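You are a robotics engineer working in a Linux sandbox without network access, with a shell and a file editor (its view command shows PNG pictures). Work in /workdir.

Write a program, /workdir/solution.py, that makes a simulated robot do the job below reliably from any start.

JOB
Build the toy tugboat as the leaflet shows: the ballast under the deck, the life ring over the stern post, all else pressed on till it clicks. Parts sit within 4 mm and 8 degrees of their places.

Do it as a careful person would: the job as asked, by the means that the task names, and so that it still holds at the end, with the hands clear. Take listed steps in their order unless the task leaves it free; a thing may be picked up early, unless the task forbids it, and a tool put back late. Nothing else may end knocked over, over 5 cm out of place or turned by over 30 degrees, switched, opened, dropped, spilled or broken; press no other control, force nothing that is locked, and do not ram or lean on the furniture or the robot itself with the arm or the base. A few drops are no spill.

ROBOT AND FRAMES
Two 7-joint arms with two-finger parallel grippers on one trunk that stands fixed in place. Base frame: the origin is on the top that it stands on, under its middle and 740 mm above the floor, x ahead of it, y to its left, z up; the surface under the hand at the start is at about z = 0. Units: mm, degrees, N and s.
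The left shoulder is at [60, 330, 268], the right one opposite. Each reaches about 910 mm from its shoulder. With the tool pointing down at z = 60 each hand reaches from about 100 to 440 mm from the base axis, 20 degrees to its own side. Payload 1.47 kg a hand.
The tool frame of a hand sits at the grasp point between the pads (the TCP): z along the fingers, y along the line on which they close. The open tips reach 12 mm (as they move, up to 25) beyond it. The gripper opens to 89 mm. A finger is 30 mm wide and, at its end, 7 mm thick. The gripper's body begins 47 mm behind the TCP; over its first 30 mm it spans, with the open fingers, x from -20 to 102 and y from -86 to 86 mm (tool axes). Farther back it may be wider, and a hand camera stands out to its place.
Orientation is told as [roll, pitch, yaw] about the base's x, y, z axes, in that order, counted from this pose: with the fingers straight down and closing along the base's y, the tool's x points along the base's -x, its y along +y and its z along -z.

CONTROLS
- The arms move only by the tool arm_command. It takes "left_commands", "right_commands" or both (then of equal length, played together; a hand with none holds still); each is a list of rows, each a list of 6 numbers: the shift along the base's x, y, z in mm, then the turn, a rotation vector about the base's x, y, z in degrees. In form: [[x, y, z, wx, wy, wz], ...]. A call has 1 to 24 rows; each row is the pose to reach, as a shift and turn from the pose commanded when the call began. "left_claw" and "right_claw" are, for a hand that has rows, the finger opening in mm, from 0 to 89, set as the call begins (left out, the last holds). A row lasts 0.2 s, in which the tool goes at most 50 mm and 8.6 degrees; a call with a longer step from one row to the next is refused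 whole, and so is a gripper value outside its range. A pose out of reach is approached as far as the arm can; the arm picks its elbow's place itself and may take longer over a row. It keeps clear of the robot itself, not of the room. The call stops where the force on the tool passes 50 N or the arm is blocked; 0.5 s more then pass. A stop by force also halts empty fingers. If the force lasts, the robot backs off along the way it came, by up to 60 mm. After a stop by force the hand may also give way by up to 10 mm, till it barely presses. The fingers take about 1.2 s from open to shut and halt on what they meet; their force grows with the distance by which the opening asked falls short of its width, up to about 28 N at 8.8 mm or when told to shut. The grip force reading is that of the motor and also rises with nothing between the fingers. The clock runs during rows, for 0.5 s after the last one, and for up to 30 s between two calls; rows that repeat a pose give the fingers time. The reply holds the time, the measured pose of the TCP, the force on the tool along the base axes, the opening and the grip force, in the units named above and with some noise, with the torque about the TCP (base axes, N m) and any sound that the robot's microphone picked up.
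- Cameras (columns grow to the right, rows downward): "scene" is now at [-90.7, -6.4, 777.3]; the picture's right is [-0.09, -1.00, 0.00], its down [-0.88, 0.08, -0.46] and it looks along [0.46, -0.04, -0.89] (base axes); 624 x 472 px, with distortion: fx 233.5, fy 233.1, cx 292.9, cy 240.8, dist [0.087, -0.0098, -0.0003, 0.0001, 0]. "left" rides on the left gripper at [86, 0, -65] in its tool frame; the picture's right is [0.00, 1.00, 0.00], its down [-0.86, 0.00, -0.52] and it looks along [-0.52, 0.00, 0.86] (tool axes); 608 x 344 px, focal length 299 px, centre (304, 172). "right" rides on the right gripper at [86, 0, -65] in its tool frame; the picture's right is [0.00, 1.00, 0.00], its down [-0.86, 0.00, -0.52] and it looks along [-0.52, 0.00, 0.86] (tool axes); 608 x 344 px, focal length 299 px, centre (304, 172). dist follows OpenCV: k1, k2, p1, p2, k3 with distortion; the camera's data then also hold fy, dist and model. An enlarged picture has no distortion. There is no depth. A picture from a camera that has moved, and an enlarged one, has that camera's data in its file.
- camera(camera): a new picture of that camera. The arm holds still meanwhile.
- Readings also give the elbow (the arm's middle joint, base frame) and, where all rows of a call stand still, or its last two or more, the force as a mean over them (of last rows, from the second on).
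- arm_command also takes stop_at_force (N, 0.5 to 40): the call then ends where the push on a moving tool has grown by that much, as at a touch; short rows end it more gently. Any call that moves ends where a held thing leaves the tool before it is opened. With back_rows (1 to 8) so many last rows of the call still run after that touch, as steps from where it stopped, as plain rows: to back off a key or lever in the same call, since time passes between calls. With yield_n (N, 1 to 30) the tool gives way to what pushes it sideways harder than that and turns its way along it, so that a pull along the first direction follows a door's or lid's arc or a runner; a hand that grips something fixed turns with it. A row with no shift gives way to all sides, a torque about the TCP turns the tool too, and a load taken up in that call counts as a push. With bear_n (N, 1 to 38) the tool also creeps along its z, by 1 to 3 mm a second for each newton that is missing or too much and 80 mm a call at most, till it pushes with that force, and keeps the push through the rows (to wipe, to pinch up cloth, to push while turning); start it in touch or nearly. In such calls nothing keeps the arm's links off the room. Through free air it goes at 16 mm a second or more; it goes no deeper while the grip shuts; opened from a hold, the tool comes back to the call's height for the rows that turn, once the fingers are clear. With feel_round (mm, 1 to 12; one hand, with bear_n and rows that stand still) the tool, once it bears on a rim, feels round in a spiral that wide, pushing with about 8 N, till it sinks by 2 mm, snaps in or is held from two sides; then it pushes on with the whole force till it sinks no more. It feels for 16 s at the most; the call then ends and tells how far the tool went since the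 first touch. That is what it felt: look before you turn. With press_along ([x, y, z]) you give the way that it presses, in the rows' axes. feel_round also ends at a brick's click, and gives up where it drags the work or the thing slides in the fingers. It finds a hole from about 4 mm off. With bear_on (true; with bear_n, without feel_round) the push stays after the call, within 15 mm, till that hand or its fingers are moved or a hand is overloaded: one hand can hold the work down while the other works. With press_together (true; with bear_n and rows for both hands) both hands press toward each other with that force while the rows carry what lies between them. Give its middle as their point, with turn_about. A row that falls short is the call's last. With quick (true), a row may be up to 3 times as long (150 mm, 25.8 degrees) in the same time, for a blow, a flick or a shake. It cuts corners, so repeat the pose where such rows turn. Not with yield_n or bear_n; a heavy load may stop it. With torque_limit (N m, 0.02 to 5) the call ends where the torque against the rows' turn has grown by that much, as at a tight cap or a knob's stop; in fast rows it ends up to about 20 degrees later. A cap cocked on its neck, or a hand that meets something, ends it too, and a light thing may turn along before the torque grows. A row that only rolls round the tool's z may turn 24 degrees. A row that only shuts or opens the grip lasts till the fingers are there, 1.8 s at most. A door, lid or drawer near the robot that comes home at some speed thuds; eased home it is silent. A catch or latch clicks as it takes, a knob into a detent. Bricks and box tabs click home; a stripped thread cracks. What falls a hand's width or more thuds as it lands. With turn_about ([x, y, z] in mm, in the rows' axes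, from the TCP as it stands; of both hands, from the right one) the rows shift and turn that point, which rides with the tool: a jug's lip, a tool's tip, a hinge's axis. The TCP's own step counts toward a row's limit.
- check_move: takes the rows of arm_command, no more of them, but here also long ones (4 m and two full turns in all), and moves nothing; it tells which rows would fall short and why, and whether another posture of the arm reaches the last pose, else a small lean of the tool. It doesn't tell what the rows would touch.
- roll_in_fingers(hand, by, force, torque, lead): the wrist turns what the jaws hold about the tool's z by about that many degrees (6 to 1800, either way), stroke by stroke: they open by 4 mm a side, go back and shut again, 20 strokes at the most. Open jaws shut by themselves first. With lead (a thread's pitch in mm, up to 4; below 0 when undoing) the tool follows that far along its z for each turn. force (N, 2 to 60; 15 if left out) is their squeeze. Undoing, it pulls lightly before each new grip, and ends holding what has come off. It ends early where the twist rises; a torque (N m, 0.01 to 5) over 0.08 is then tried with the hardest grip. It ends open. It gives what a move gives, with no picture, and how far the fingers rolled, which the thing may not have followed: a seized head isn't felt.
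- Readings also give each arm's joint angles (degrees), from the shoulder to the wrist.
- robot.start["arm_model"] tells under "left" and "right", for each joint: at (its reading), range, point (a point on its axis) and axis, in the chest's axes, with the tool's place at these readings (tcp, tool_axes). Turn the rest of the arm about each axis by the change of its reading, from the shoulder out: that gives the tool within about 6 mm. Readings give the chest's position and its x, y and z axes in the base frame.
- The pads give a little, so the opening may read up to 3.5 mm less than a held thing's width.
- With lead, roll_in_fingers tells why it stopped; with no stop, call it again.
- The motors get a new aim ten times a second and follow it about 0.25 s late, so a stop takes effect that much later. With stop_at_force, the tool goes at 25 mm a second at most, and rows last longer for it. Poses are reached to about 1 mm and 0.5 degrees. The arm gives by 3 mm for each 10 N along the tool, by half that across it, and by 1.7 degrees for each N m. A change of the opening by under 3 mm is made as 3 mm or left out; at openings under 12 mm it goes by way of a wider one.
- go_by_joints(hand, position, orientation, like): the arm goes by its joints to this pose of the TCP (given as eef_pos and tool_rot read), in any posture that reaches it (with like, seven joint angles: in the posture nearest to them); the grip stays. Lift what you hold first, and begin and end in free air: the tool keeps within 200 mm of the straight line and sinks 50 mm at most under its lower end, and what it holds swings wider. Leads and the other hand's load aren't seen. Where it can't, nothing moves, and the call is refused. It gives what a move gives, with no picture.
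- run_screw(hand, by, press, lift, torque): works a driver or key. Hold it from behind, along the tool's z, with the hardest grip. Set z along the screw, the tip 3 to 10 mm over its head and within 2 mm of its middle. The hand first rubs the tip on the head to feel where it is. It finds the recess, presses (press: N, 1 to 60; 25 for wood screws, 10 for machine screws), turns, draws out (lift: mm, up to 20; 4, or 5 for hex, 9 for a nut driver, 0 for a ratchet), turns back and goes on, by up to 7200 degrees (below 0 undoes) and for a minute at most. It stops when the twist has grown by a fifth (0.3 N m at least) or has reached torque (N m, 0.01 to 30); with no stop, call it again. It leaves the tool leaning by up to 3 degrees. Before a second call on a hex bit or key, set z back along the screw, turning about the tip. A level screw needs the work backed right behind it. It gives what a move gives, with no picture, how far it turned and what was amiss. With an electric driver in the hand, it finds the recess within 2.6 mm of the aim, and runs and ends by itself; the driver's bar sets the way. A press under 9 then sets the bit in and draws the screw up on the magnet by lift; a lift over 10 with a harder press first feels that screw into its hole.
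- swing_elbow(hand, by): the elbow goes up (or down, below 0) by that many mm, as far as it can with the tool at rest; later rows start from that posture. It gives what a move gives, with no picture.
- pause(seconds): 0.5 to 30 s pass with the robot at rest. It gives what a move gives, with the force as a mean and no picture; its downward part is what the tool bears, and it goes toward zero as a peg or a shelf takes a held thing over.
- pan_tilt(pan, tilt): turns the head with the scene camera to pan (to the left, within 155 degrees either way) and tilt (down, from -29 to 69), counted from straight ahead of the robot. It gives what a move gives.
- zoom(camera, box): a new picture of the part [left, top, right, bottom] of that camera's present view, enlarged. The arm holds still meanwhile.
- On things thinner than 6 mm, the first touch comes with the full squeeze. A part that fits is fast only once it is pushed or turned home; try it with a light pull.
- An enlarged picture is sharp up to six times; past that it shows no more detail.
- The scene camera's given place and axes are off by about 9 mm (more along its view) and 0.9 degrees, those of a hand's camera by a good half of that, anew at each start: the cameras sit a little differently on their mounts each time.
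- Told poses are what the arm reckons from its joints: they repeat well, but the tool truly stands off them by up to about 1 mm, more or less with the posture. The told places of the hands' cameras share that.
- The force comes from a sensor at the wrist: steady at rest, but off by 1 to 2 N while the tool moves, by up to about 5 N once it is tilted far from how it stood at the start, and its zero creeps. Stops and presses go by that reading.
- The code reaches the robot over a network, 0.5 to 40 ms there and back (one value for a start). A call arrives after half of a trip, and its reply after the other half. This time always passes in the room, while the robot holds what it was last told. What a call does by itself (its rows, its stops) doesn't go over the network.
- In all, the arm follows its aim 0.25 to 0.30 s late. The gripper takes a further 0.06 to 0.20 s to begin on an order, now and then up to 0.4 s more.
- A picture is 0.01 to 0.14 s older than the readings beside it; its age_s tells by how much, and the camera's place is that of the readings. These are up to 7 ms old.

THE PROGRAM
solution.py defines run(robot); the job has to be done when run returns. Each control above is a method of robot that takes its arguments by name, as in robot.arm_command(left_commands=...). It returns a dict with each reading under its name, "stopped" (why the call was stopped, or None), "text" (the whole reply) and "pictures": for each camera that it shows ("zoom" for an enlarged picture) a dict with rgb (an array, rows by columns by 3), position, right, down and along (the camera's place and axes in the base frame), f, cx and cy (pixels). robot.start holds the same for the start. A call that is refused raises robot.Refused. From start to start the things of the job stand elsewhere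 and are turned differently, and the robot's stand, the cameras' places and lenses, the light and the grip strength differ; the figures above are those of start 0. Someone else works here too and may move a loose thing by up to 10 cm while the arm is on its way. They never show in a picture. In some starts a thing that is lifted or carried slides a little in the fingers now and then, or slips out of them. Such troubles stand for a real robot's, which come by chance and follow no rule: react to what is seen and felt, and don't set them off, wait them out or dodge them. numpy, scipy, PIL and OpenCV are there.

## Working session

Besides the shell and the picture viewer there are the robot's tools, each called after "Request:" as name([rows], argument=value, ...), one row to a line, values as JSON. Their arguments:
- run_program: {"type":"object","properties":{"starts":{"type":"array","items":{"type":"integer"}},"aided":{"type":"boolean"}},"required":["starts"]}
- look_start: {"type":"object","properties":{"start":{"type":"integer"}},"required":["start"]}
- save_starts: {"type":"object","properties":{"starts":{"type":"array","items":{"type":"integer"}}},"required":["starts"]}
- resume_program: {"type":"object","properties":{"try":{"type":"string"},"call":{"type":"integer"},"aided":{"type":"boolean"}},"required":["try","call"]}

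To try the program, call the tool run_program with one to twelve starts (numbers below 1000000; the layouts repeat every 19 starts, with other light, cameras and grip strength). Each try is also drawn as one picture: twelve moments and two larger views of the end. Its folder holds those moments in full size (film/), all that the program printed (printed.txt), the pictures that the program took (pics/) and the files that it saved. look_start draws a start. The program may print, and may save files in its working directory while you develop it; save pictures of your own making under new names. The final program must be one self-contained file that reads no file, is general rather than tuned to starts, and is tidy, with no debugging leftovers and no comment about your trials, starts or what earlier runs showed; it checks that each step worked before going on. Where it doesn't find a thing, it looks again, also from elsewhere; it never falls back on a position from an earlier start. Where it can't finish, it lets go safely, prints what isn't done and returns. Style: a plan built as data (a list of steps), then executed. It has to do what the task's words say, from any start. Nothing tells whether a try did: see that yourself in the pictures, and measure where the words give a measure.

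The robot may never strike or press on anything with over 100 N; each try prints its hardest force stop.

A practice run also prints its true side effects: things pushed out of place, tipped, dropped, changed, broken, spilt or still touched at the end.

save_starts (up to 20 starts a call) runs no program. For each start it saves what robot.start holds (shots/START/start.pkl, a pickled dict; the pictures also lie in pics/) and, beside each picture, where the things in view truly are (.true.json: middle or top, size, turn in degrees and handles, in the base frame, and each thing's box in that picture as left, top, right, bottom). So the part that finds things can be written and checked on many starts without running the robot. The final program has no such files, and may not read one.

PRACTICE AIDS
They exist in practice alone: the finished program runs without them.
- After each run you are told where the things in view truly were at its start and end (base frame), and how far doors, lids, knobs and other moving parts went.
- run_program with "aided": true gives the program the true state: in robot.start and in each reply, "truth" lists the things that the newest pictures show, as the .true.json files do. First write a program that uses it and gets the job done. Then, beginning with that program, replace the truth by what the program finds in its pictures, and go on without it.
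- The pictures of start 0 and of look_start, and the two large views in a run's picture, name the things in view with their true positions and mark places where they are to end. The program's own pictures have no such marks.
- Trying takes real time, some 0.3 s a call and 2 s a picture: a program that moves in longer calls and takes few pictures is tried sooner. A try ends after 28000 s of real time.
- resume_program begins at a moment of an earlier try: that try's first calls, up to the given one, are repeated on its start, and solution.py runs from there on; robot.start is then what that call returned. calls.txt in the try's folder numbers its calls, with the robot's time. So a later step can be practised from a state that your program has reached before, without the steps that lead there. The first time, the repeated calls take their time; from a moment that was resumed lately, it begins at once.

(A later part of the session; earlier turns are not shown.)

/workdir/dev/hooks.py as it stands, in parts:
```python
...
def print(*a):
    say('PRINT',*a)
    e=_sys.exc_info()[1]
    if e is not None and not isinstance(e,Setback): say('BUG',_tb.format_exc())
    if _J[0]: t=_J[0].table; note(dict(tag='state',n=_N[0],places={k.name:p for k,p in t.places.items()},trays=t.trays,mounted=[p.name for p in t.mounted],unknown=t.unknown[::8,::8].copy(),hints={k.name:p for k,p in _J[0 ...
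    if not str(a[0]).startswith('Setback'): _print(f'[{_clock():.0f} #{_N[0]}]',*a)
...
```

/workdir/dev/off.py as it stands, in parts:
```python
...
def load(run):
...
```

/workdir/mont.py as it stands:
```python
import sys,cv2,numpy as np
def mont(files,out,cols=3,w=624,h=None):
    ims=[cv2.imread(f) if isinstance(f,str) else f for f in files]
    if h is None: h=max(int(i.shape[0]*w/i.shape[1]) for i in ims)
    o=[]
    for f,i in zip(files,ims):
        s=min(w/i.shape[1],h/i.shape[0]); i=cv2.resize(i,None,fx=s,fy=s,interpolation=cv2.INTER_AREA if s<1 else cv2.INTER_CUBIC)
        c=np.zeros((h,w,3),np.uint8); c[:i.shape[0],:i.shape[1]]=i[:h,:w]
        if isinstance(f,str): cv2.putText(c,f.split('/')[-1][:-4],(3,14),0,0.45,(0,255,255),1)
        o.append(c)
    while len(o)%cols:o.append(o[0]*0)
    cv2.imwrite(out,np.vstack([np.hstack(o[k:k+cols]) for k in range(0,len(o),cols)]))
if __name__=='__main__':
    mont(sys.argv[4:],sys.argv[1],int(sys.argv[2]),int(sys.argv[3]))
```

Request:
run_program(starts=[1928,1929,1930,1931,1932,1933,1934,1935,1936,1937])

```text
start 1928: the program ran to its end; ended at 589 s after 440 calls; force stops 0; side effects: none; picture: runs/043_start1928/film.png
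truly, at the start (base frame, mm): tugboat hull middle [217.0, -81.0, 33.0], turned 76.0 degrees; ballast block middle [202.0, 268.0, 13.0], turned -93.0 degrees; life ring middle [198.0, 191.0, 9.0], turned -93.0 degrees; tugboat deck middle [278.0, 200.0, 15.0], turned -93.0 degrees; tugboat cabin middle [290.0, -318.0, 20.0], turned -90.0 degrees; wheelhouse middle [290.0, -392.0, 19.0], turned -90.0 degrees; wheelhouse roof middle [290.0, -464.0, 13.0], turned -90.0 degrees; roof lamp middle [208.0, -462.0, 15.0], turned -90.0 degrees; tugboat funnel middle [208.0, -318.0, 29.0], turned -90.0 degrees; funnel top middle [208.0, -390.0, 11.0], turned -90.0 degrees; toy sailor middle [195.0, 131.0, 22.0], turned -93.0 degrees; tugboat leaflet middle [475.0, -162.0, 133.0], turned -95.0 degrees; deck tray middle [240.0, 201.0, 6.0], turned -93.0 degrees
truly, at the end (base frame, mm): tugboat hull middle [212.0, -84.0, 33.0], turned 76.0 degrees; life ring middle [196.0, -148.0, 50.0], turned -107.0 degrees; tugboat deck middle [211.0, -87.0, 47.0], turned 76.0 degrees; tugboat cabin middle [214.0, -74.0, 61.0], turned -103.0 degrees; wheelhouse middle [214.0, -74.0, 86.0], turned 77.0 degrees; wheelhouse roof middle [214.0, -74.0, 104.0], turned 76.0 degrees; roof lamp middle [214.0, -74.0, 117.0], turned 22.0 degrees; tugboat funnel middle [203.0, -117.0, 70.0], turned -29.0 degrees; funnel top middle [203.0, -117.0, 94.0], turned 17.0 degrees; toy sailor middle [225.0, -30.0, 63.0], turned 76.0 degrees; yellow t-shirt middle [309.0, 449.0, 42.0], its own corners (two of the hem, then the upper outer ends) [[309.0, 523.0, 5.0], [323.0, 450.0, 5.0], [216.0, 396.0, 5.0], [394.0, 499.0, 5.0]], the middle of its top edge [300.0, 370.0, 11.0], 19% lying open
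The tugboat is built.

start 1929: the program ran to its end; ended at 590 s after 444 calls; force stops 0; side effects: none; picture: runs/043_start1929/film.png
truly, at the start (base frame, mm): tugboat hull middle [203.0, -94.0, 33.0], turned -118.0 degrees; ballast block middle [208.0, 232.0, 13.0], turned -91.0 degrees; life ring middle [207.0, 155.0, 9.0], turned -91.0 degrees; tugboat deck middle [287.0, 167.0, 15.0], turned -91.0 degrees; tugboat cabin middle [255.0, -275.0, 20.0], turned -80.0 degrees; wheelhouse middle [268.0, -348.0, 19.0], turned -80.0 degrees; wheelhouse roof middle [281.0, -419.0, 13.0], turned -80.0 degrees; roof lamp middle [200.0, -431.0, 15.0], turned -80.0 degrees; tugboat funnel middle [175.0, -289.0, 29.0], turned -80.0 degrees; funnel top middle [187.0, -360.0, 11.0], turned -80.0 degrees; toy sailor middle [206.0, 95.0, 22.0], turned -91.0 degrees; tugboat leaflet middle [474.0, -239.0, 133.0], turned -89.0 degrees; deck tray middle [249.0, 167.0, 6.0], turned -91.0 degrees; cabin tray middle [228.0, -353.0, 6.0], turned -80.0 degrees
truly, at the end (base frame, mm): tugboat hull middle [200.0, -98.0, 33.0], turned -117.0 degrees; life ring middle [231.0, -40.0, 50.0], turned -103.0 degrees; tugboat deck middle [202.0, -96.0, 47.0], turned -117.0 degrees; tugboat cabin middle [196.0, -107.0, 61.0], turned -117.0 degrees; wheelhouse middle [196.0, -107.0, 86.0], turned 63.0 degrees; wheelhouse roof middle [196.0, -107.0, 104.0], turned 63.0 degrees; roof lamp middle [196.0, -107.0, 117.0], turned 13.0 degrees; tugboat funnel middle [216.0, -68.0, 70.0], turned -32.0 degrees; funnel top middle [216.0, -68.0, 94.0], turned 27.0 degrees; toy sailor middle [174.0, -148.0, 63.0], turned -118.0 degrees; small washing basket middle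 [310.0, 450.0, 43.0], turned 180.0 degrees
The tugboat is built.

start 1930: the program ran to its end; ended at 545 s after 422 calls; force stops 0; side effects: none; picture: runs/043_start1930/film.png
truly, at the start (base frame, mm): tugboat hull middle [393.0, 206.0, 33.0], turned -140.0 degrees; ballast block middle [625.0, 466.0, 13.0], turned -143.0 degrees; life ring middle [563.0, 419.0, 9.0], turned -143.0 degrees; tugboat deck middle [622.0, 364.0, 15.0], turned -143.0 degrees; tugboat cabin middle [263.0, -6.0, 20.0], turned -135.0 degrees; wheelhouse middle [211.0, -58.0, 19.0], turned -135.0 degrees; wheelhouse roof middle [160.0, -109.0, 13.0], turned -135.0 degrees; roof lamp middle [103.0, -50.0, 15.0], turned -135.0 degrees; tugboat funnel middle [205.0, 52.0, 29.0], turned -135.0 degrees; funnel top middle [154.0, 1.0, 11.0], turned -135.0 degrees; toy sailor middle [516.0, 383.0, 22.0], turned -143.0 degrees; tugboat leaflet middle [592.0, 43.0, 133.0], turned -131.0 degrees; deck tray middle [598.0, 393.0, 6.0], turned -143.0 degrees; cabin tray middle [184.0, -28.0, 6.0], turned -135.0 degrees; yellow t-shirt middle [820.0, 523.0, 42.0], its own corners (two of the hem, then the upper outer ends) [[871.0, 575.0, 5.0], [830.0, 514.0, 5.0], [715.0, 552.0, 5.0], [914.0, 498.0, 5.0]], the middle of its top edge [756.0, 473.0, 11.0], 19% lying open; small washing basket middle [820.0, 523.0, 43.0], turned 135.0 degrees
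truly, at the end (base frame, mm): tugboat hull middle [385.0, 210.0, 33.0], turned -139.0 degrees; life ring middle [434.0, 253.0, 50.0], turned -147.0 degrees; tugboat deck middle [387.0, 212.0, 47.0], turned -139.0 degrees; tugboat cabin middle [377.0, 203.0, 61.0], turned 41.0 degrees; wheelhouse middle [377.0, 203.0, 86.0], turned 41.0 degrees; wheelhouse roof middle [377.0, 203.0, 104.0], turned 41.0 degrees; roof lamp middle [377.0, 203.0, 117.0], turned -109.0 degrees; tugboat funnel middle [410.0, 232.0, 70.0], turned -94.0 degrees; funnel top middle [410.0, 232.0, 94.0], turned -79.0 degrees; toy sailor middle [342.0, 173.0, 63.0], turned -139.0 degrees
The tugboat is built.

start 1931: the program ran to its end; ended at 592 s after 447 calls; force stops 0; side effects: none; picture: runs/043_start1931/film.png
truly, at the start (base frame, mm): tugboat hull middle [363.0, 228.0, 33.0], turned 63.0 degrees; ballast block middle [621.0, 477.0, 13.0], turned -134.0 degrees; life ring middle [567.0, 421.0, 9.0], turned -134.0 degrees; tugboat deck middle [633.0, 375.0, 15.0], turned -134.0 degrees; tugboat cabin middle [266.0, -4.0, 20.0], turned -133.0 degrees; wheelhouse middle [215.0, -58.0, 19.0], turned -133.0 degrees; wheelhouse roof middle [166.0, -110.0, 13.0], turned -133.0 degrees; roof lamp middle [108.0, -53.0, 15.0], turned -133.0 degrees; tugboat funnel middle [206.0, 52.0, 29.0], turned -133.0 degrees; funnel top middle [157.0, 0.0, 11.0], turned -133.0 degrees; toy sailor middle [525.0, 378.0, 22.0], turned -134.0 degrees; tugboat leaflet middle [590.0, 42.0, 133.0], turned -133.0 degrees; deck tray middle [605.0, 401.0, 6.0], turned -134.0 degrees; cabin tray middle [188.0, -29.0, 6.0], turned -133.0 degrees
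truly, at the end (base frame, mm): tugboat hull middle [352.0, 232.0, 33.0], turned 64.0 degrees; life ring middle [323.0, 172.0, 50.0], turned 125.0 degrees; tugboat deck middle [350.0, 229.0, 47.0], turned 64.0 degrees; tugboat cabin middle [356.0, 241.0, 61.0], turned 64.0 degrees; wheelhouse middle [356.0, 241.0, 86.0], turned 64.0 degrees; wheelhouse roof middle [356.0, 241.0, 104.0], turned 64.0 degrees; roof lamp middle [356.0, 241.0, 117.0], turned -84.0 degrees; tugboat funnel middle [337.0, 201.0, 70.0], turned -99.0 degrees; funnel top middle [337.0, 201.0, 94.0], turned -84.0 degrees; toy sailor middle [376.0, 282.0, 63.0], turned 64.0 degrees
The tugboat is built.

start 1932: the program ran to its end; ended at 624 s after 475 calls; force stops 0; side effects: none; picture: runs/043_start1932/film.png
truly, at the start (base frame, mm): tugboat hull middle [349.0, 188.0, 33.0], turned -173.0 degrees; ballast block middle [578.0, 421.0, 13.0], turned -137.0 degrees; life ring middle [523.0, 368.0, 9.0], turned -137.0 degrees; tugboat deck middle [587.0, 319.0, 15.0], turned -137.0 degrees; tugboat cabin middle [267.0, 4.0, 20.0], turned -132.0 degrees; wheelhouse middle [218.0, -51.0, 19.0], turned -132.0 degrees; wheelhouse roof middle [170.0, -105.0, 13.0], turned -132.0 degrees; roof lamp middle [110.0, -49.0, 15.0], turned -132.0 degrees; tugboat funnel middle [206.0, 58.0, 29.0], turned -132.0 degrees; funnel top middle [158.0, 5.0, 11.0], turned -132.0 degrees; toy sailor middle [479.0, 326.0, 22.0], turned -137.0 degrees; tugboat leaflet middle [554.0, 8.0, 133.0], turned -143.0 degrees; deck tray middle [560.0, 345.0, 6.0], turned -137.0 degrees; cabin tray middle [189.0, -23.0, 6.0], turned -132.0 degrees
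truly, at the end (base frame, mm): tugboat hull middle [344.0, 192.0, 33.0], turned -174.0 degrees; life ring middle [410.0, 199.0, 50.0], turned -131.0 degrees; tugboat deck middle [347.0, 192.0, 47.0], turned -174.0 degrees; tugboat cabin middle [335.0, 191.0, 61.0], turned 6.0 degrees; wheelhouse middle [335.0, 191.0, 86.0], turned 6.0 degrees; wheelhouse roof middle [335.0, 191.0, 104.0], turned 6.0 degrees; roof lamp middle [335.0, 191.0, 116.0], turned -95.0 degrees; tugboat funnel middle [378.0, 196.0, 70.0], turned -95.0 degrees; funnel top middle [378.0, 196.0, 94.0], turned -81.0 degrees; toy sailor middle [289.0, 186.0, 63.0], turned -173.0 degrees
Setback: the fingers didn't get round the sailor.
The tugboat is built.

start 1933: the program ran to its end; ended at 593 s after 436 calls; force stops 0; side effects: none; picture: runs/043_start1933/film.png
truly, at the start (base frame, mm): tugboat hull middle [183.0, -85.0, 33.0], turned -168.0 degrees; ballast block middle [208.0, 277.0, 13.0], turned -91.0 degrees; life ring middle [206.0, 200.0, 9.0], turned -91.0 degrees; tugboat deck middle [286.0, 211.0, 15.0], turned -91.0 degrees; tugboat cabin middle [256.0, -260.0, 20.0], turned -83.0 degrees; wheelhouse middle [265.0, -334.0, 19.0], turned -83.0 degrees; wheelhouse roof middle [274.0, -405.0, 13.0], turned -83.0 degrees; roof lamp middle [193.0, -414.0, 15.0], turned -83.0 degrees; tugboat funnel middle [174.0, -271.0, 29.0], turned -83.0 degrees; funnel top middle [184.0, -342.0, 11.0], turned -83.0 degrees; toy sailor middle [205.0, 140.0, 22.0], turned -91.0 degrees; tugboat leaflet middle [504.0, -67.0, 133.0], turned -91.0 degrees; deck tray middle [248.0, 211.0, 6.0], turned -91.0 degrees; cabin tray middle [225.0, -337.0, 6.0], turned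 -83.0 degrees
truly, at the end (base frame, mm): tugboat hull middle [182.0, -83.0, 33.0], turned -168.0 degrees; life ring middle [247.0, -69.0, 50.0], turned -139.0 degrees; tugboat deck middle [185.0, -83.0, 47.0], turned -168.0 degrees; tugboat cabin middle [172.0, -85.0, 61.0], turned 12.0 degrees; wheelhouse middle [172.0, -85.0, 86.0], turned 14.0 degrees; wheelhouse roof middle [172.0, -85.0, 104.0], turned 13.0 degrees; roof lamp middle [172.0, -85.0, 117.0], turned 20.0 degrees; tugboat funnel middle [216.0, -76.0, 70.0], turned -70.0 degrees; funnel top middle [216.0, -76.0, 94.0], turned -25.0 degrees; toy sailor middle [128.0, -95.0, 63.0], turned -170.0 degrees; yellow t-shirt middle [309.0, 450.0, 42.0], its own corners (two of the hem, then the upper outer ends) [[309.0, 523.0, 5.0], [323.0, 450.0, 5.0], [215.0, 396.0, 5.0], [394.0, 499.0, 5.0]], the middle of its top edge [300.0, 370.0, 11.0], 19% lying open
Setback: the cabin needs another grasp.
The tugboat is built.

start 1934: the program ran to its end; ended at 674 s after 493 calls; force stops 0; side effects: none; picture: runs/043_start1934/film.png
truly, at the start (base frame, mm): tugboat hull middle [245.0, 212.0, 33.0], turned -145.0 degrees; ballast block middle [245.0, 502.0, 13.0], turned -85.0 degrees; life ring middle [251.0, 426.0, 9.0], turned -85.0 degrees; tugboat deck middle [330.0, 445.0, 15.0], turned -85.0 degrees; tugboat cabin middle [335.0, -70.0, 20.0], turned -92.0 degrees; wheelhouse middle [333.0, -144.0, 19.0], turned -92.0 degrees; wheelhouse roof middle [331.0, -216.0, 13.0], turned -92.0 degrees; roof lamp middle [249.0, -212.0, 15.0], turned -92.0 degrees; tugboat funnel middle [253.0, -68.0, 29.0], turned -92.0 degrees; funnel top middle [251.0, -140.0, 11.0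], turned -92.0 degrees; toy sailor middle [256.0, 366.0, 22.0], turned -85.0 degrees; tugboat leaflet middle [536.0, 214.0, 133.0], turned -93.0 degrees; cabin tray middle [293.0, -141.0, 6.0], turned -92.0 degrees; yellow t-shirt middle [359.0, 699.0, 42.0], its own corners (two of the hem, then the upper outer ends) [[359.0, 773.0, 5.0], [373.0, 700.0, 5.0], [266.0, 646.0, 5.0], [444.0, 749.0, 5.0]], the middle of its top edge [350.0, 620.0, 11.0], 19% lying open; small washing basket middle [360.0, 700.0, 43.0], turned 180.0 degrees
truly, at the end (base frame, mm): tugboat hull middle [239.0, 213.0, 33.0], turned -145.0 degrees; life ring middle [294.0, 250.0, 50.0], turned -125.0 degrees; tugboat deck middle [242.0, 215.0, 47.0], turned -145.0 degrees; tugboat cabin middle [231.0, 207.0, 61.0], turned -145.0 degrees; wheelhouse middle [231.0, 207.0, 86.0], turned 35.0 degrees; wheelhouse roof middle [231.0, 207.0, 104.0], turned -145.0 degrees; roof lamp middle [231.0, 207.0, 117.0], turned -41.0 degrees; tugboat funnel middle [267.0, 233.0, 70.0], turned -56.0 degrees; funnel top middle [267.0, 233.0, 94.0], turned -36.0 degrees; toy sailor middle [194.0, 181.0, 63.0], turned -151.0 degrees; yellow t-shirt middle [359.0, 699.0, 42.0], its own corners (two of the hem, then the upper outer ends) [[359.0, 773.0, 5.0], [373.0, 700.0, 5.0], [266.0, 646.0, 5.0], [444.0, 749.0, 5.0]], the middle of its top edge [350.0, 620.0, 11.0], 19% lying open; small washing basket middle [360.0, 700.0, 43.0], turned 180.0 degrees
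Setback: the cabin needs another grasp.
Setback: the fingers didn't get round the roof.
The tugboat is built.

start 1935: the program ran to its end; ended at 532 s after 412 calls; force stops 0; side effects: none; picture: runs/043_start1935/film.png
truly, at the start (base frame, mm): tugboat hull middle [192.0, 73.0, 33.0], turned -109.0 degrees; ballast block middle [214.0, 417.0, 13.0], turned -100.0 degrees; life ring middle [200.0, 342.0, 9.0], turned -100.0 degrees; tugboat deck middle [281.0, 340.0, 15.0], turned -100.0 degrees; tugboat cabin middle [293.0, -109.0, 20.0], turned -93.0 degrees; wheelhouse middle [289.0, -183.0, 19.0], turned -93.0 degrees; wheelhouse roof middle [285.0, -255.0, 13.0], turned -93.0 degrees; roof lamp middle [204.0, -249.0, 15.0], turned -93.0 degrees; tugboat funnel middle [211.0, -105.0, 29.0], turned -93.0 degrees; funnel top middle [207.0, -177.0, 11.0], turned -93.0 degrees; toy sailor middle [190.0, 282.0, 22.0], turned -100.0 degrees; tugboat leaflet middle [505.0, 90.0, 133.0], turned -90.0 degrees; deck tray middle [244.0, 346.0, 6.0], turned -100.0 degrees; cabin tray middle [249.0, -179.0, 6.0], turned -93.0 degrees
truly, at the end (base frame, mm): tugboat hull middle [188.0, 76.0, 33.0], turned -107.0 degrees; life ring middle [207.0, 139.0, 50.0], turned -34.0 degrees; tugboat deck middle [189.0, 79.0, 47.0], turned -107.0 degrees; tugboat cabin middle [185.0, 67.0, 61.0], turned -107.0 degrees; wheelhouse middle [185.0, 67.0, 86.0], turned -107.0 degrees; wheelhouse roof middle [185.0, 67.0, 104.0], turned -107.0 degrees; roof lamp middle [185.0, 67.0, 117.0], turned -49.0 degrees; tugboat funnel middle [198.0, 109.0, 70.0], turned -78.0 degrees; funnel top middle [198.0, 109.0, 94.0], turned -62.0 degrees; toy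 sailor middle [172.0, 23.0, 63.0], turned -107.0 degrees; yellow t-shirt middle [309.0, 649.0, 42.0], its own corners (two of the hem, then the upper outer ends) [[309.0, 723.0, 5.0], [323.0, 650.0, 5.0], [216.0, 596.0, 5.0], [394.0, 699.0, 5.0]], the middle of its top edge [300.0, 570.0, 11.0], 19% lying open; small washing basket middle [310.0, 650.0, 43.0], turned 180.0 degrees
The tugboat is built.

start 1936: the program ran to its end; ended at 573 s after 433 calls; force stops 0; side effects: none; picture: runs/043_start1936/film.png
truly, at the start (base frame, mm): tugboat hull middle [202.0, 153.0, 33.0], turned -152.0 degrees; ballast block middle [202.0, 477.0, 13.0], turned -93.0 degrees; life ring middle [198.0, 400.0, 9.0], turned -93.0 degrees; tugboat deck middle [278.0, 409.0, 15.0], turned -93.0 degrees; tugboat cabin middle [265.0, -107.0, 20.0], turned -93.0 degrees; wheelhouse middle [261.0, -181.0, 19.0], turned -93.0 degrees; wheelhouse roof middle [258.0, -253.0, 13.0], turned -93.0 degrees; roof lamp middle [176.0, -247.0, 15.0], turned -93.0 degrees; tugboat funnel middle [183.0, -103.0, 29.0], turned -93.0 degrees; funnel top middle [180.0, -175.0, 11.0], turned -93.0 degrees; toy sailor middle [195.0, 340.0, 22.0], turned -93.0 degrees; yellow t-shirt middle [309.0, 649.0, 42.0], its own corners (two of the hem, then the upper outer ends) [[309.0, 723.0, 5.0], [323.0, 650.0, 5.0], [216.0, 596.0, 5.0], [394.0, 699.0, 5.0]], the middle of its top edge [300.0, 570.0, 11.0], 19% lying open; tugboat leaflet middle [495.0, 146.0, 133.0], turned -91.0 degrees; small washing basket middle [310.0, 650.0, 43.0], turned 180.0 degrees; deck tray middle [240.0, 410.0, 6.0], turned -93.0 degrees; cabin tray middle [222.0, -177.0, 6.0], turned -93.0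 degrees
truly, at the end (base frame, mm): tugboat hull middle [202.0, 155.0, 33.0], turned -152.0 degrees; life ring middle [261.0, 186.0, 50.0], turned -94.0 degrees; tugboat deck middle [205.0, 157.0, 47.0], turned -152.0 degrees; tugboat cabin middle [193.0, 151.0, 61.0], turned -152.0 degrees; wheelhouse middle [193.0, 151.0, 86.0], turned 28.0 degrees; wheelhouse roof middle [193.0, 151.0, 104.0], turned 28.0 degrees; roof lamp middle [193.0, 151.0, 117.0], turned -50.0 degrees; tugboat funnel middle [232.0, 171.0, 70.0], turned -65.0 degrees; funnel top middle [232.0, 171.0, 94.0], turned -66.0 degrees; toy sailor middle [152.0, 129.0, 63.0], turned -153.0 degrees; yellow t-shirt middle [309.0, 649.0, 42.0], its own corners (two of the hem, then the upper outer ends) [[309.0, 723.0, 5.0], [323.0, 650.0, 5.0], [216.0, 596.0, 5.0], [394.0, 699.0, 5.0]], the middle of its top edge [300.0, 570.0, 11.0], 19% lying open; small washing basket middle [310.0, 650.0, 43.0], turned 180.0 degrees
Setback: the wheelhouse needs another grasp.
The tugboat is built.

start 1937: the program ran to its end; ended at 651 s after 477 calls; force stops 0; side effects: none; picture: runs/043_start1937/film.png
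truly, at the start (base frame, mm): tugboat hull middle [251.0, -114.0, 33.0], turned 0.0 degrees; ballast block middle [253.0, 272.0, 13.0], turned -92.0 degrees; life ring middle [250.0, 195.0, 9.0], turned -92.0 degrees; tugboat deck middle [330.0, 205.0, 15.0], turned -92.0 degrees; tugboat cabin middle [314.0, -267.0, 20.0], turned -85.0 degrees; wheelhouse middle [321.0, -341.0, 19.0], turned -85.0 degrees; wheelhouse roof middle [327.0, -412.0, 13.0], turned -85.0 degrees; roof lamp middle [245.0, -418.0, 15.0], turned -85.0 degrees; tugboat funnel middle [232.0, -274.0, 29.0], turned -85.0 degrees; funnel top middle [239.0, -346.0, 11.0], turned -85.0 degrees; toy sailor middle [247.0, 135.0, 22.0], turned -92.0 degrees; tugboat leaflet middle [541.0, 12.0, 133.0], turned -88.0 degrees; cabin tray middle [281.0, -342.0, 6.0], turned -85.0 degrees; deck tray middle [292.0, 205.0, 6.0], turned -92.0 degrees
truly, at the end (base frame, mm): tugboat hull middle [254.0, -119.0, 33.0], turned 0.0 degrees; life ring middle [189.0, -118.0, 50.0], turned -152.0 degrees; tugboat deck middle [251.0, -119.0, 47.0], turned 0.0 degrees; tugboat cabin middle [264.0, -119.0, 61.0], turned 180.0 degrees; wheelhouse middle [264.0, -119.0, 86.0], turned 0.0 degrees; wheelhouse roof middle [264.0, -119.0, 104.0], turned 0.0 degrees; roof lamp middle [264.0, -119.0, 117.0], turned -10.0 degrees; tugboat funnel middle [220.0, -118.0, 70.0], turned -40.0 degrees; funnel top middle [220.0, -118.0, 94.0], turned -25.0 degrees; toy sailor middle [310.0, -119.0, 63.0], turned -1.0 degrees; yellow t-shirt middle [359.0, 499.0, 42.0], its own corners (two of the hem, then the upper outer ends) [[359.0, 573.0, 5.0], [373.0, 500.0, 5.0], [266.0, 446.0, 5.0], [444.0, 549.0, 5.0]], the middle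 of its top edge [350.0, 420.0, 11.0], 19% lying open; small washing basket middle [360.0, 500.0, 43.0], turned 180.0 degrees
Setback: the fingers didn't get round the ballast.
Setback: the cabin needs another grasp.
The tugboat is built.
```

```bash
cd /workdir; grep -n "def gaze" -A42 src/*.py | cut -d- -f3- | cut -c1-140; ls runs/043_start1934; ls runs/043_start1934/pics | grep png | tr '\n' ' '
```

```text
src/30_vision.py:310:def gaze(view, pose, others):
    """The yaw at which the sailor's two dark eyes look, or None if the picture doesn't show both."""
    radius, height = EYES_AT
    eye = view.pose[:3, 3] - pose[:3, 3]
    yaws = np.degrees(np.arctan2(eye[1], eye[0])) + np.arange(-70, 71)
    band = grid(np.radians(yaws), height + np.arange(-1.5, 1.1, 0.25))
    points = pose[:3, 3] + np.c_[radius * np.cos(band[:, 0]), radius * np.sin(band[:, 0]), band[:, 1]]
    light = cv2.remap(view.lab[..., 0], view.project(points).astype(np.float32)[None], None, cv2.INTER_LINEAR)
    light = gaussian_filter1d(light.reshape(len(yaws), -1), 2, axis=0)
    dark = (1 - light / (median_filter(light, (41, 1), mode="reflect") + 1)).max(1)
    dark[view.hidden(points, [view.fingers, *others]).reshape(len(yaws), -1).any(1)] = 0
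    both = np.minimum(dark[:-EYES_APART], dark[EYES_APART:])
    if both.max() < 0.3:
        return None
    side = 1 if both.argmax() < len(both) / 2 else -1
    nearer = np.abs(yaws - yaws[both.argmax() + EYES_APART * (side > 0)]) <= 14
    return np.average(yaws, weights=nearer * (dark > 0.6 * dark[nearer].max())) - side * EYES_APART / 2
calls.txt
film
film.png
pics
printed.txt
solution.py
000_left.png 000_right.png 000_scene.png 021_left.png 024_left.png 029_left.png 032_left.png 041_right.png 044_right.png 049_right.png 052_right.png 058_zoom.png 064_zoom.png 068_zoom.png 072_zoom.png 086_zoom.png 090_zoom.png 095_zoom.png 099_zoom.png 106_left.png 107_zoom.png 111_zoom.png 113_zoom.png 119_zoom.png 120_zoom.png 123_zoom.png 129_zoom.png 132_zoom.png 139_left.png 140_zoom.png 144_zoom.png 146_zoom.png 153_zoom.png 154_zoom.png 158_zoom.png 163_zoom.png 173_left.png 174_zoom.png 178_zoom.png 180_zoom.png 185_zoom.png 186_zoom.png 189_zoom.png 193_zoom.png 209_right.png 210_zoom.png 222_right.png 223_zoom.png 227_zoom.png 229_zoom.png 234_zoom.png 235_zoom.png 239_zoom.png 242_zoom.png 250_zoom.png 254_zoom.png 261_zoom.png 272_left.png 273_zoom.png 274_zoom.png 280_left.png 281_zoom.png 282_zoom.png 288_left.png 289_zoom.png 292_zoom.png 295_zoom.png 300_zoom.png 301_zoom.png 304_zoom.png 307_zoom.png 311_zoom.png 323_left.png 324_zoom.png 328_zoom.png 330_zoom.png 336_zoom.png 337_zoom.png 340_zoom.png 344_zoom.png 348_zoom.png 353_left.png 354_zoom.png 357_zoom.png 359_zoom.png 364_zoom.png 365_zoom.png 369_zoom.png 372_zoom.png 379_zoom.png 383_zoom.png 391_zoom.png 403_left.png 404_zoom.png 408_zoom.png 410_zoom.png 416_zoom.png 417_zoom.png 420_zoom.png 423_zoom.png 427_zoom.png 439_left.png 440_zoom.png 443_zoom.png 456_right.png 459_zoom.png 460_right.png 463_zoom.png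 464_right.png 468_zoom.png 469_right.png 474_right.png 475_zoom.png 478_zoom.png 480_zoom.png 485_zoom.png 486_zoom.png 490_zoom.png 493_zoom.png 511_left.png 512_zoom.png 515_zoom.png 517_zoom.png 522_zoom.png 523_zoom.png 526_zoom.png 529_zoom.png 537_zoom.png 
```

View /workdir/runs/043_start1934/film.png

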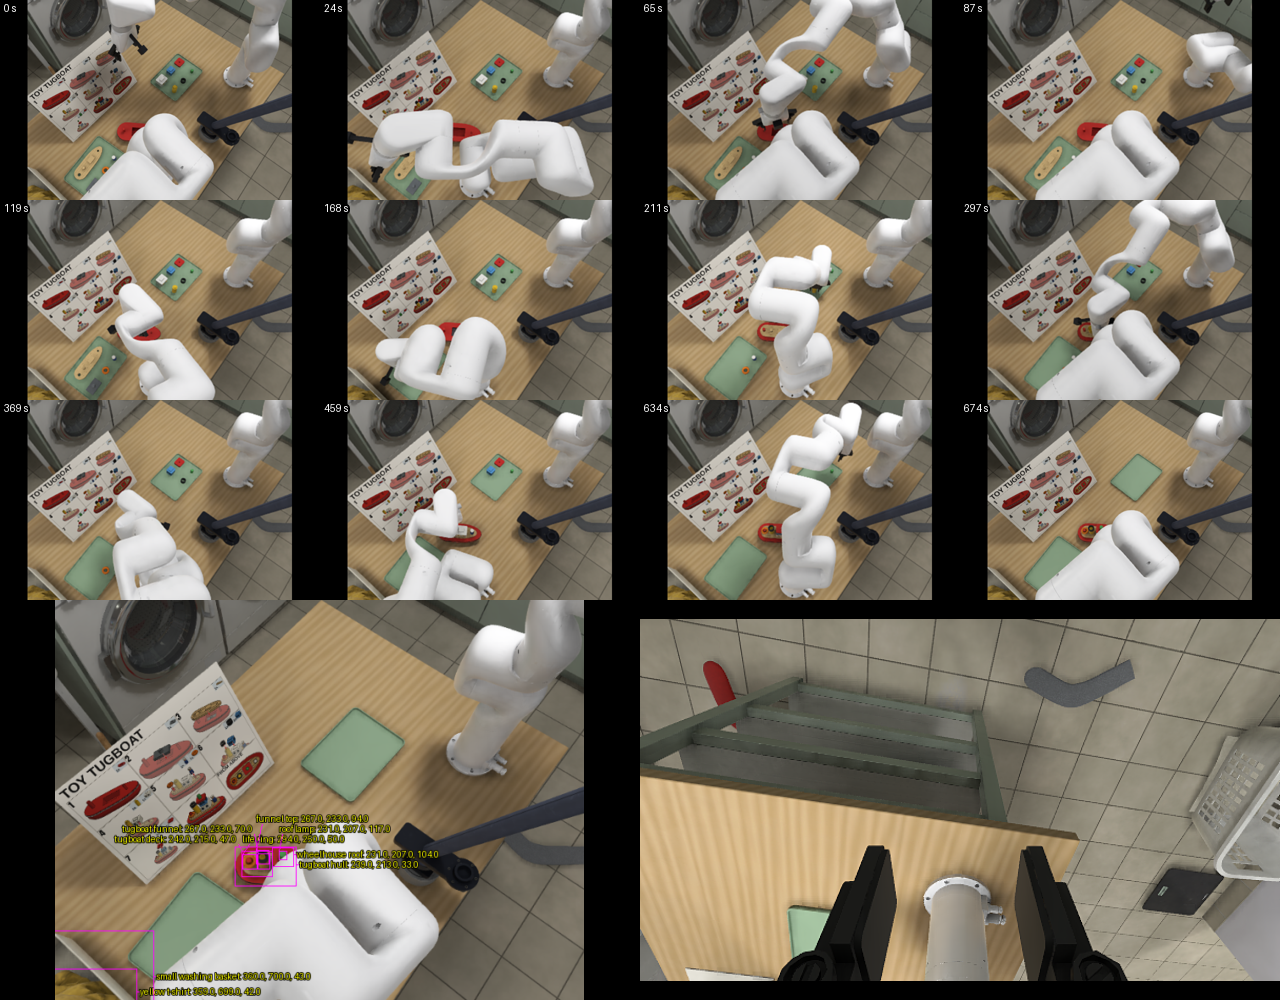

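```bash
cd /workdir; P=runs/043_start1934/pics; python3 mont.py /tmp/m.png 3 600 $P/{273,274,281,282,289,292,295,300,304,307,311,537}_zoom.png; cat $P/282_zoom.json; cat $P/274_zoom.json
```

```text
{"position": [302.1, 272.2, 145.1], "right": [-0.9034, -0.4287, 0.0002], "down": [-0.2962, 0.6246, 0.7225], "along": [-0.31, 0.6527, -0.6913], "f": 1473.6, "cx": 317.8, "cy": 276.6, "age_s": 0.038}{"position": [356.1, 387.5, 144.5], "right": [0.1914, -0.9815, -0.0026], "down": [-0.6788, -0.1343, 0.722], "along": [-0.709, -0.1364, -0.6919], "f": 1453.5, "cx": 301.8, "cy": 288.3, "age_s": 0.033}
```

View /tmp/m.png

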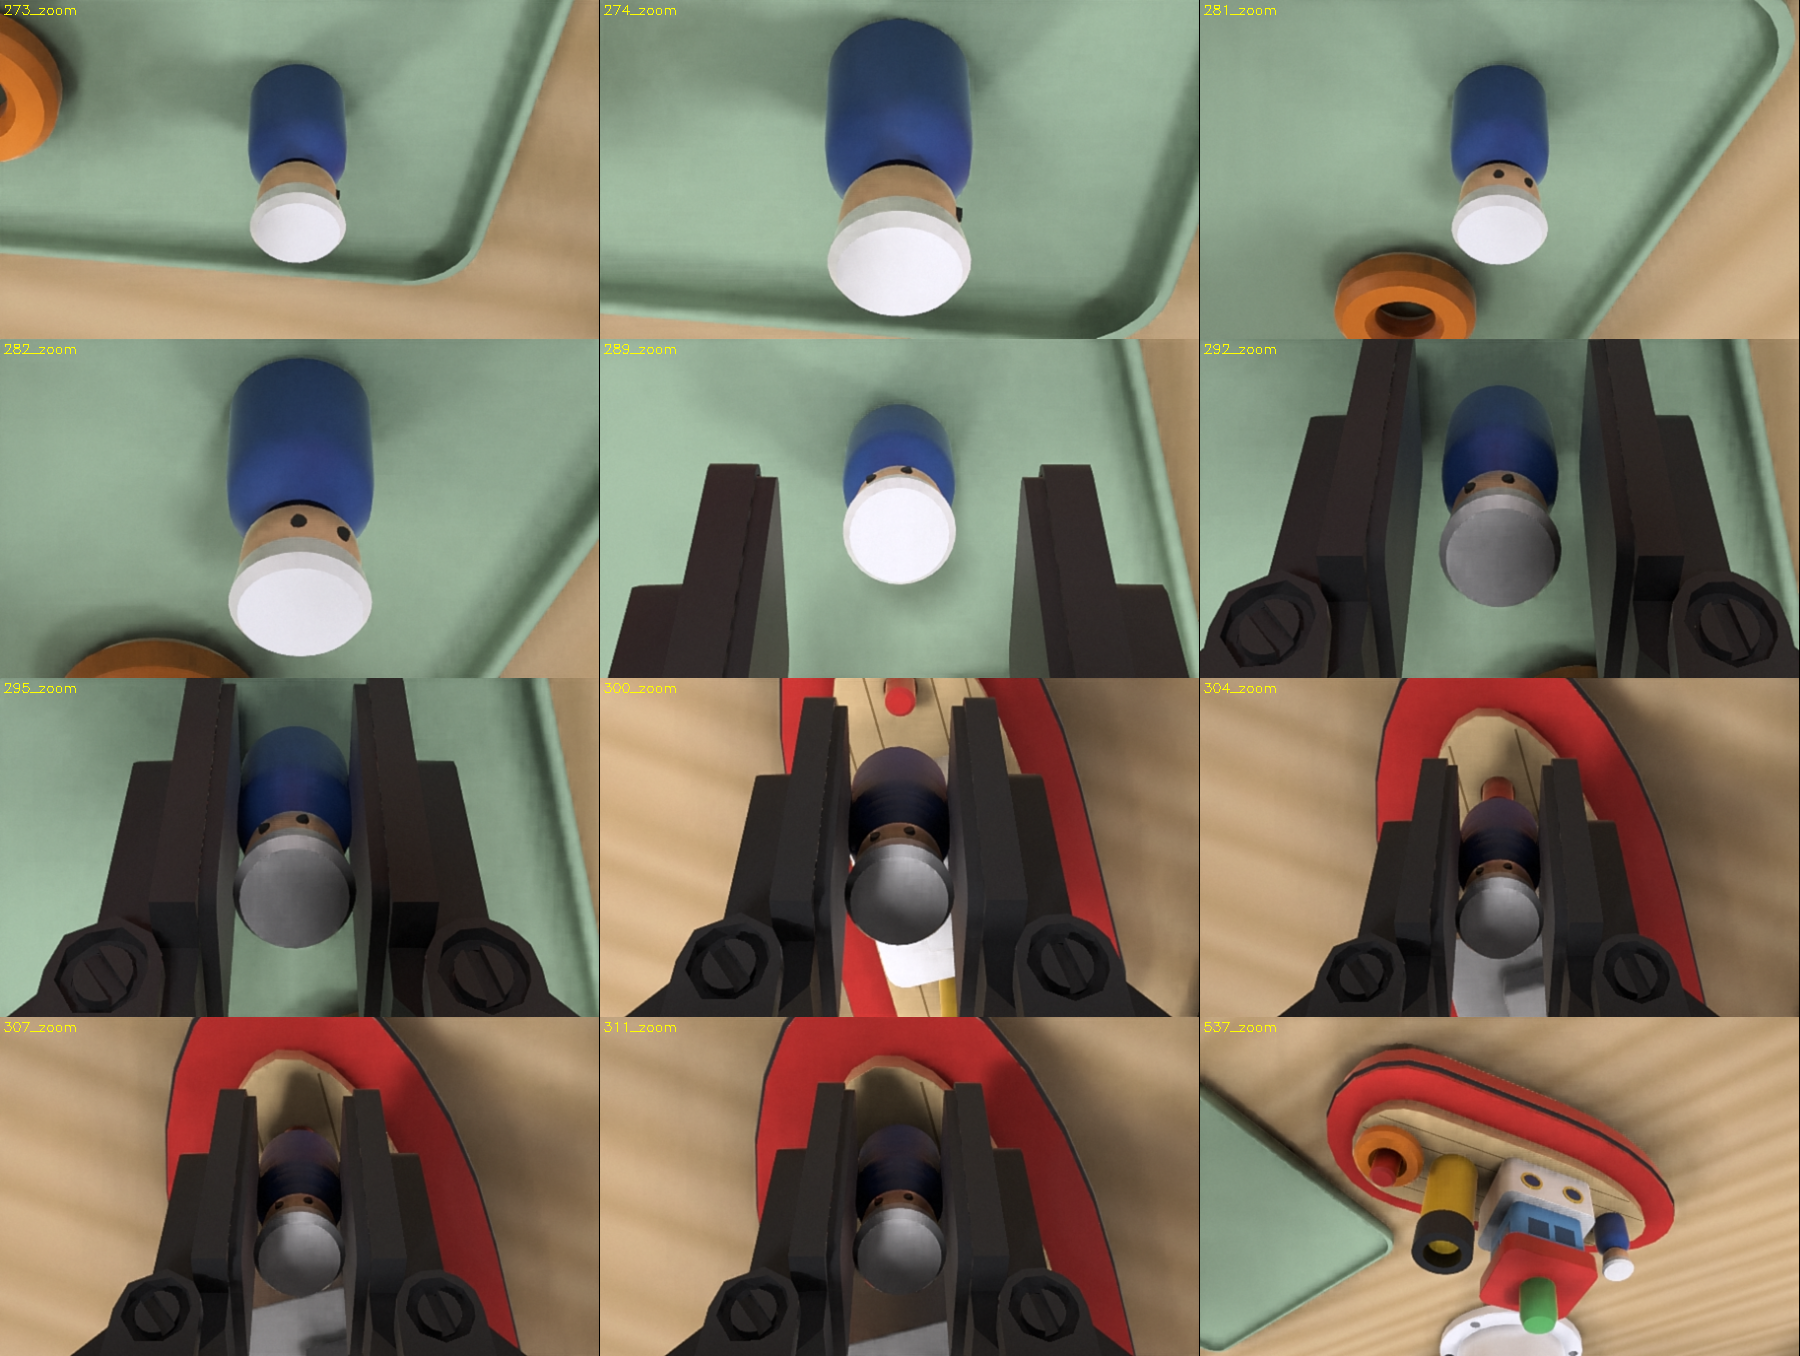

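```bash
cd /workdir; cat dev/sum.py; python3 - <<'E'
import pickle
L=pickle.load(open('runs/041_start1917/log.pkl','rb'))
print({k:(type(v), len(v) if hasattr(v,'__len__') else None) for k,v in L.items()})
E
grep -h -E "seat sailor|slip sailor" runs/03[3-9]*/trace.txt | head -20; sed -n '/^def measure_slip/,/^def /p' src/30_vision.py
```

```text
import sys,re,glob,os
for d in sorted(glob.glob(f'/workdir/runs/{sys.argv[1]}*'),key=lambda s:int(s.split('start')[1])):
    if not os.path.exists(d+'/trace.txt'): continue
    T=open(d+'/trace.txt').read().split('\n'); o=[]; cur=''
    for l in T:
        m=re.match(r'\[\s*([\d.]+) #(\d+)\]\s*(.*)',l)
        if not m: continue
        t,n,s=m.groups()
        if s.startswith('=='): cur+=re.search(r' (left|right) ',s).group(1)[0].upper()
        elif "'stop_at_force': 10" in s: cur+='~'
        elif 'bear_n' in s and int(re.search(r"n': (\d+)",s).group(1))>9: cur+='b'
        elif s.startswith('put down'): cur+='D'
        elif s.startswith('top press'): cur+='T'
        elif s.startswith('unwound'): pass
        elif s.startswith('elbow'): pass
        elif s.startswith('examine'): cur+='X'
        elif s.startswith('drag'): cur+='DRAG'
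        elif s.startswith('INJECT'): cur+='{'+s[7:12].strip()+'}'
        elif s.startswith('gaze'): cur+='g'
        elif s.startswith('slip'):
            z=float(re.search(r'\[(.*?)\]',s).group(1).split()[2])
            if abs(z)>1.5: cur+=f'({z:.0f})'
        elif s.startswith('MOUNTED'): o.append(s[8:].replace('funnel top','ftop')[:4]+':'+cur); cur=''
        elif s.startswith('PRINT') and 'is built' not in s: cur+=f'<#{n} '+s[6:].replace('Setback: ','').replace('the ','')[:60]+'>'
        elif s.startswith(('BUG','hook')): cur+=f'<#{n} {s[:30]}>'
        if 'snap' in s: cur+='!'
        if 'pop' in s: cur+='POP'
        if 'thud' in s: cur+='*'
    print(os.path.basename(d),f'{t}s',' '.join(o),cur)
{'tag': (<class 'str'>, 5), 'side': (<class 'str'>, 4), 'gap': (<class 'float'>, None), 'rgb': (<class 'numpy.ndarray'>, 345055), 'f': (<class 'float'>, None), 'centre': (<class 'numpy.ndarray'>, 2), 'told': (<class 'numpy.ndarray'>, 4), 'mount': (<class 'numpy.ndarray'>, 4), 'n': (<class 'int'>, None)}
[ 309.7 #229]   slip sailor [ 1.58 -0.11 -1.99 -0.    0.6   0.  ] 0.95
[ 313.4 #233]   slip sailor [-0. -0. -0. -0.  0. -0.] 0.96
[ 317.6 #236]   slip sailor [-0.   -0.   -0.02 -0.    0.   -0.  ] 0.94
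[ 324.4 #239]   slip sailor [-0.   -0.   -0.03 -0.    0.   -0.  ] 0.92
[ 333.5 #242]   slip sailor [ 0.    0.    0.02 -0.    0.   -0.  ] 0.92
[ 347.9 #248]   slip sailor [ 1.86 -0.07 -2.15  0.    0.56 -0.  ] 0.95
[ 351.8 #252]   slip sailor [-0. -0.  0. -0.  0. -0.] 0.94
[ 356.2 #255]   slip sailor [-0.   -0.   -0.04 -0.    0.    0.  ] 0.92
[ 365.9 #258]   slip sailor [0. 0. 0. 0. 0. 0.] 0.94
[ 342.3 #253]   slip sailor [ 2.01 -0.12  0.06  0.    1.13 -0.  ] 0.95
[ 346.1 #257]   slip sailor [-0.    0.   -0.01  0.    0.   -0.  ] 0.96
[ 350.2 #260]   slip sailor [ 0.   -0.    0.02 -0.   -0.   -0.  ] 0.95
[ 357.3 #263]   slip sailor [ 0.   -0.    0.03 -0.   -0.   -0.  ] 0.96
[ 366.5 #266]   slip sailor [-0.    0.   -0.04  0.   -0.   -0.  ] 0.93
[ 370.9 #256]   slip sailor [-0.   -0.   -0.22  0.   -0.   -0.  ] 0.92
[ 373.6 #260]   slip sailor [ 2.36 -0.04 -2.55  0.01  0.87  0.  ] 0.97
[ 379.2 #263]   slip sailor [-0.    0.    0.01 -0.   -0.    0.  ] 0.98
[ 386.4 #266]   slip sailor [ 0.   -0.   -0.01 -0.   -0.    0.  ] 0.96
[ 395.4 #269]   slip sailor [ 0. -0. -0. -0. -0. -0.] 0.95
[ 327.5 #253]   slip sailor [ 2.53 -0.01 -2.92  0.    0.82  0.  ] 0.96
def measure_slip(view, thing, pose, others):
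    """A held part's pose and the share that fits. It may have slid down, or moved any way between the pads."""
    def best_fit(guesses, spread, axes):
        guesses = sorted(guesses, key=lambda guess: -view.align(thing.shape, guess, others, 0.5)[1])
        return best_of(fit([view], thing.shape, guess, spread, others, shifted(axes, carry(guess, thing.middle)))
                       for guess in (pose, *guesses[:3]))

    spin = 3 if thing is BALLAST else FIXED
    slid = best_fit([raised(pose, slip) for slip in range(-14, 15)], [FIXED, FIXED, 2, FIXED, FIXED, spin], np.eye(4))
    if slid[1] > 0.88:
        return slid
    axes = frame(turn=turn_of(view.tool))
    pads = shifted(axes, view.tool[:3, 3] + (finger_reach(view.gap) - 8) * axes[:3, 2])
    moved = best_fit([pads @ frame((x, 0, z), (0, pivot, 0)) @ inverse(pads) @ pose
                      for x, z, pivot in grid((-3, 0, 3), range(-9, 10, 3), (-16, -8, 0, 8, 16))],
                     [1, 0.1, 2, FIXED, 4, spin], axes)
    shows_enough = len(view.outline(thing.shape, moved[0], others)[0]) > 60
    return moved if shows_enough and moved[1] > slid[1] + 0.08 else slid


def gaze(view, pose, others):
```

```bash
cd /workdir; grep -n "truth\|pickle\|def say\|def tru" dev/dbg.py dev/hooks.py | head -30; grep -h -E "gaze|== sailor|held sailor|insert sailor|MOUNTED sailor" runs/035_start1919/trace.txt runs/041_start1926/trace.txt
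```

```text
dev/dbg.py:2:import pickle as _pk
dev/hooks.py:6:def say(*a):
dev/hooks.py:35:    if 'truth' in r:
dev/hooks.py:36:        for t in r['truth']: TRUE[t['name']]=t
[ 314.7 #219]   gaze None ([211.0, 128.0, 22.0], -83.0, 0)
[ 320.3 #226]   gaze None ([211.0, 128.0, 22.0], -83.0, 0)
[ 326.5 #233]   gaze -82.80582104486368 ([211.0, 128.0, 22.0], -83.0, 0)
[ 326.5 #235] == sailor right [482.  72.  33.  25.  -0.   0.] w 18 top 131.0
[ 346.1 #246]   held sailor [210.66 128.65 -82.81] [0.82, 0.82] gap 17.7
[ 349.1 #249]   insert sailor [265.  55.  74.  40.  -0.  -0.] [ 23. -41.  33. 163.  25.  56. -60.]
[ 371.9 #264] MOUNTED sailor
[ 370.0 #266]   gaze None ([240.0, 150.0, 22.0], -98.0, 0)
[ 374.9 #273]   gaze None ([240.0, 150.0, 22.0], -98.0, 0)
[ 380.8 #280]   gaze -97.13576832178637 ([240.0, 150.0, 22.0], -98.0, 0)
[ 380.8 #282] == sailor right [511.  69.  33.  13.  -0.   0.] w 18 top 131.0
[ 399.5 #294]   held sailor [239.3  149.38 -97.  ] [0.76, 0.69] gap 17.7
[ 403.4 #297]   insert sailor [272.  57.  73. -49.   0.  -0.] [ 31. -37.  26. 162.  19.  54.  34.]
[ 425.5 #312] MOUNTED sailor
```

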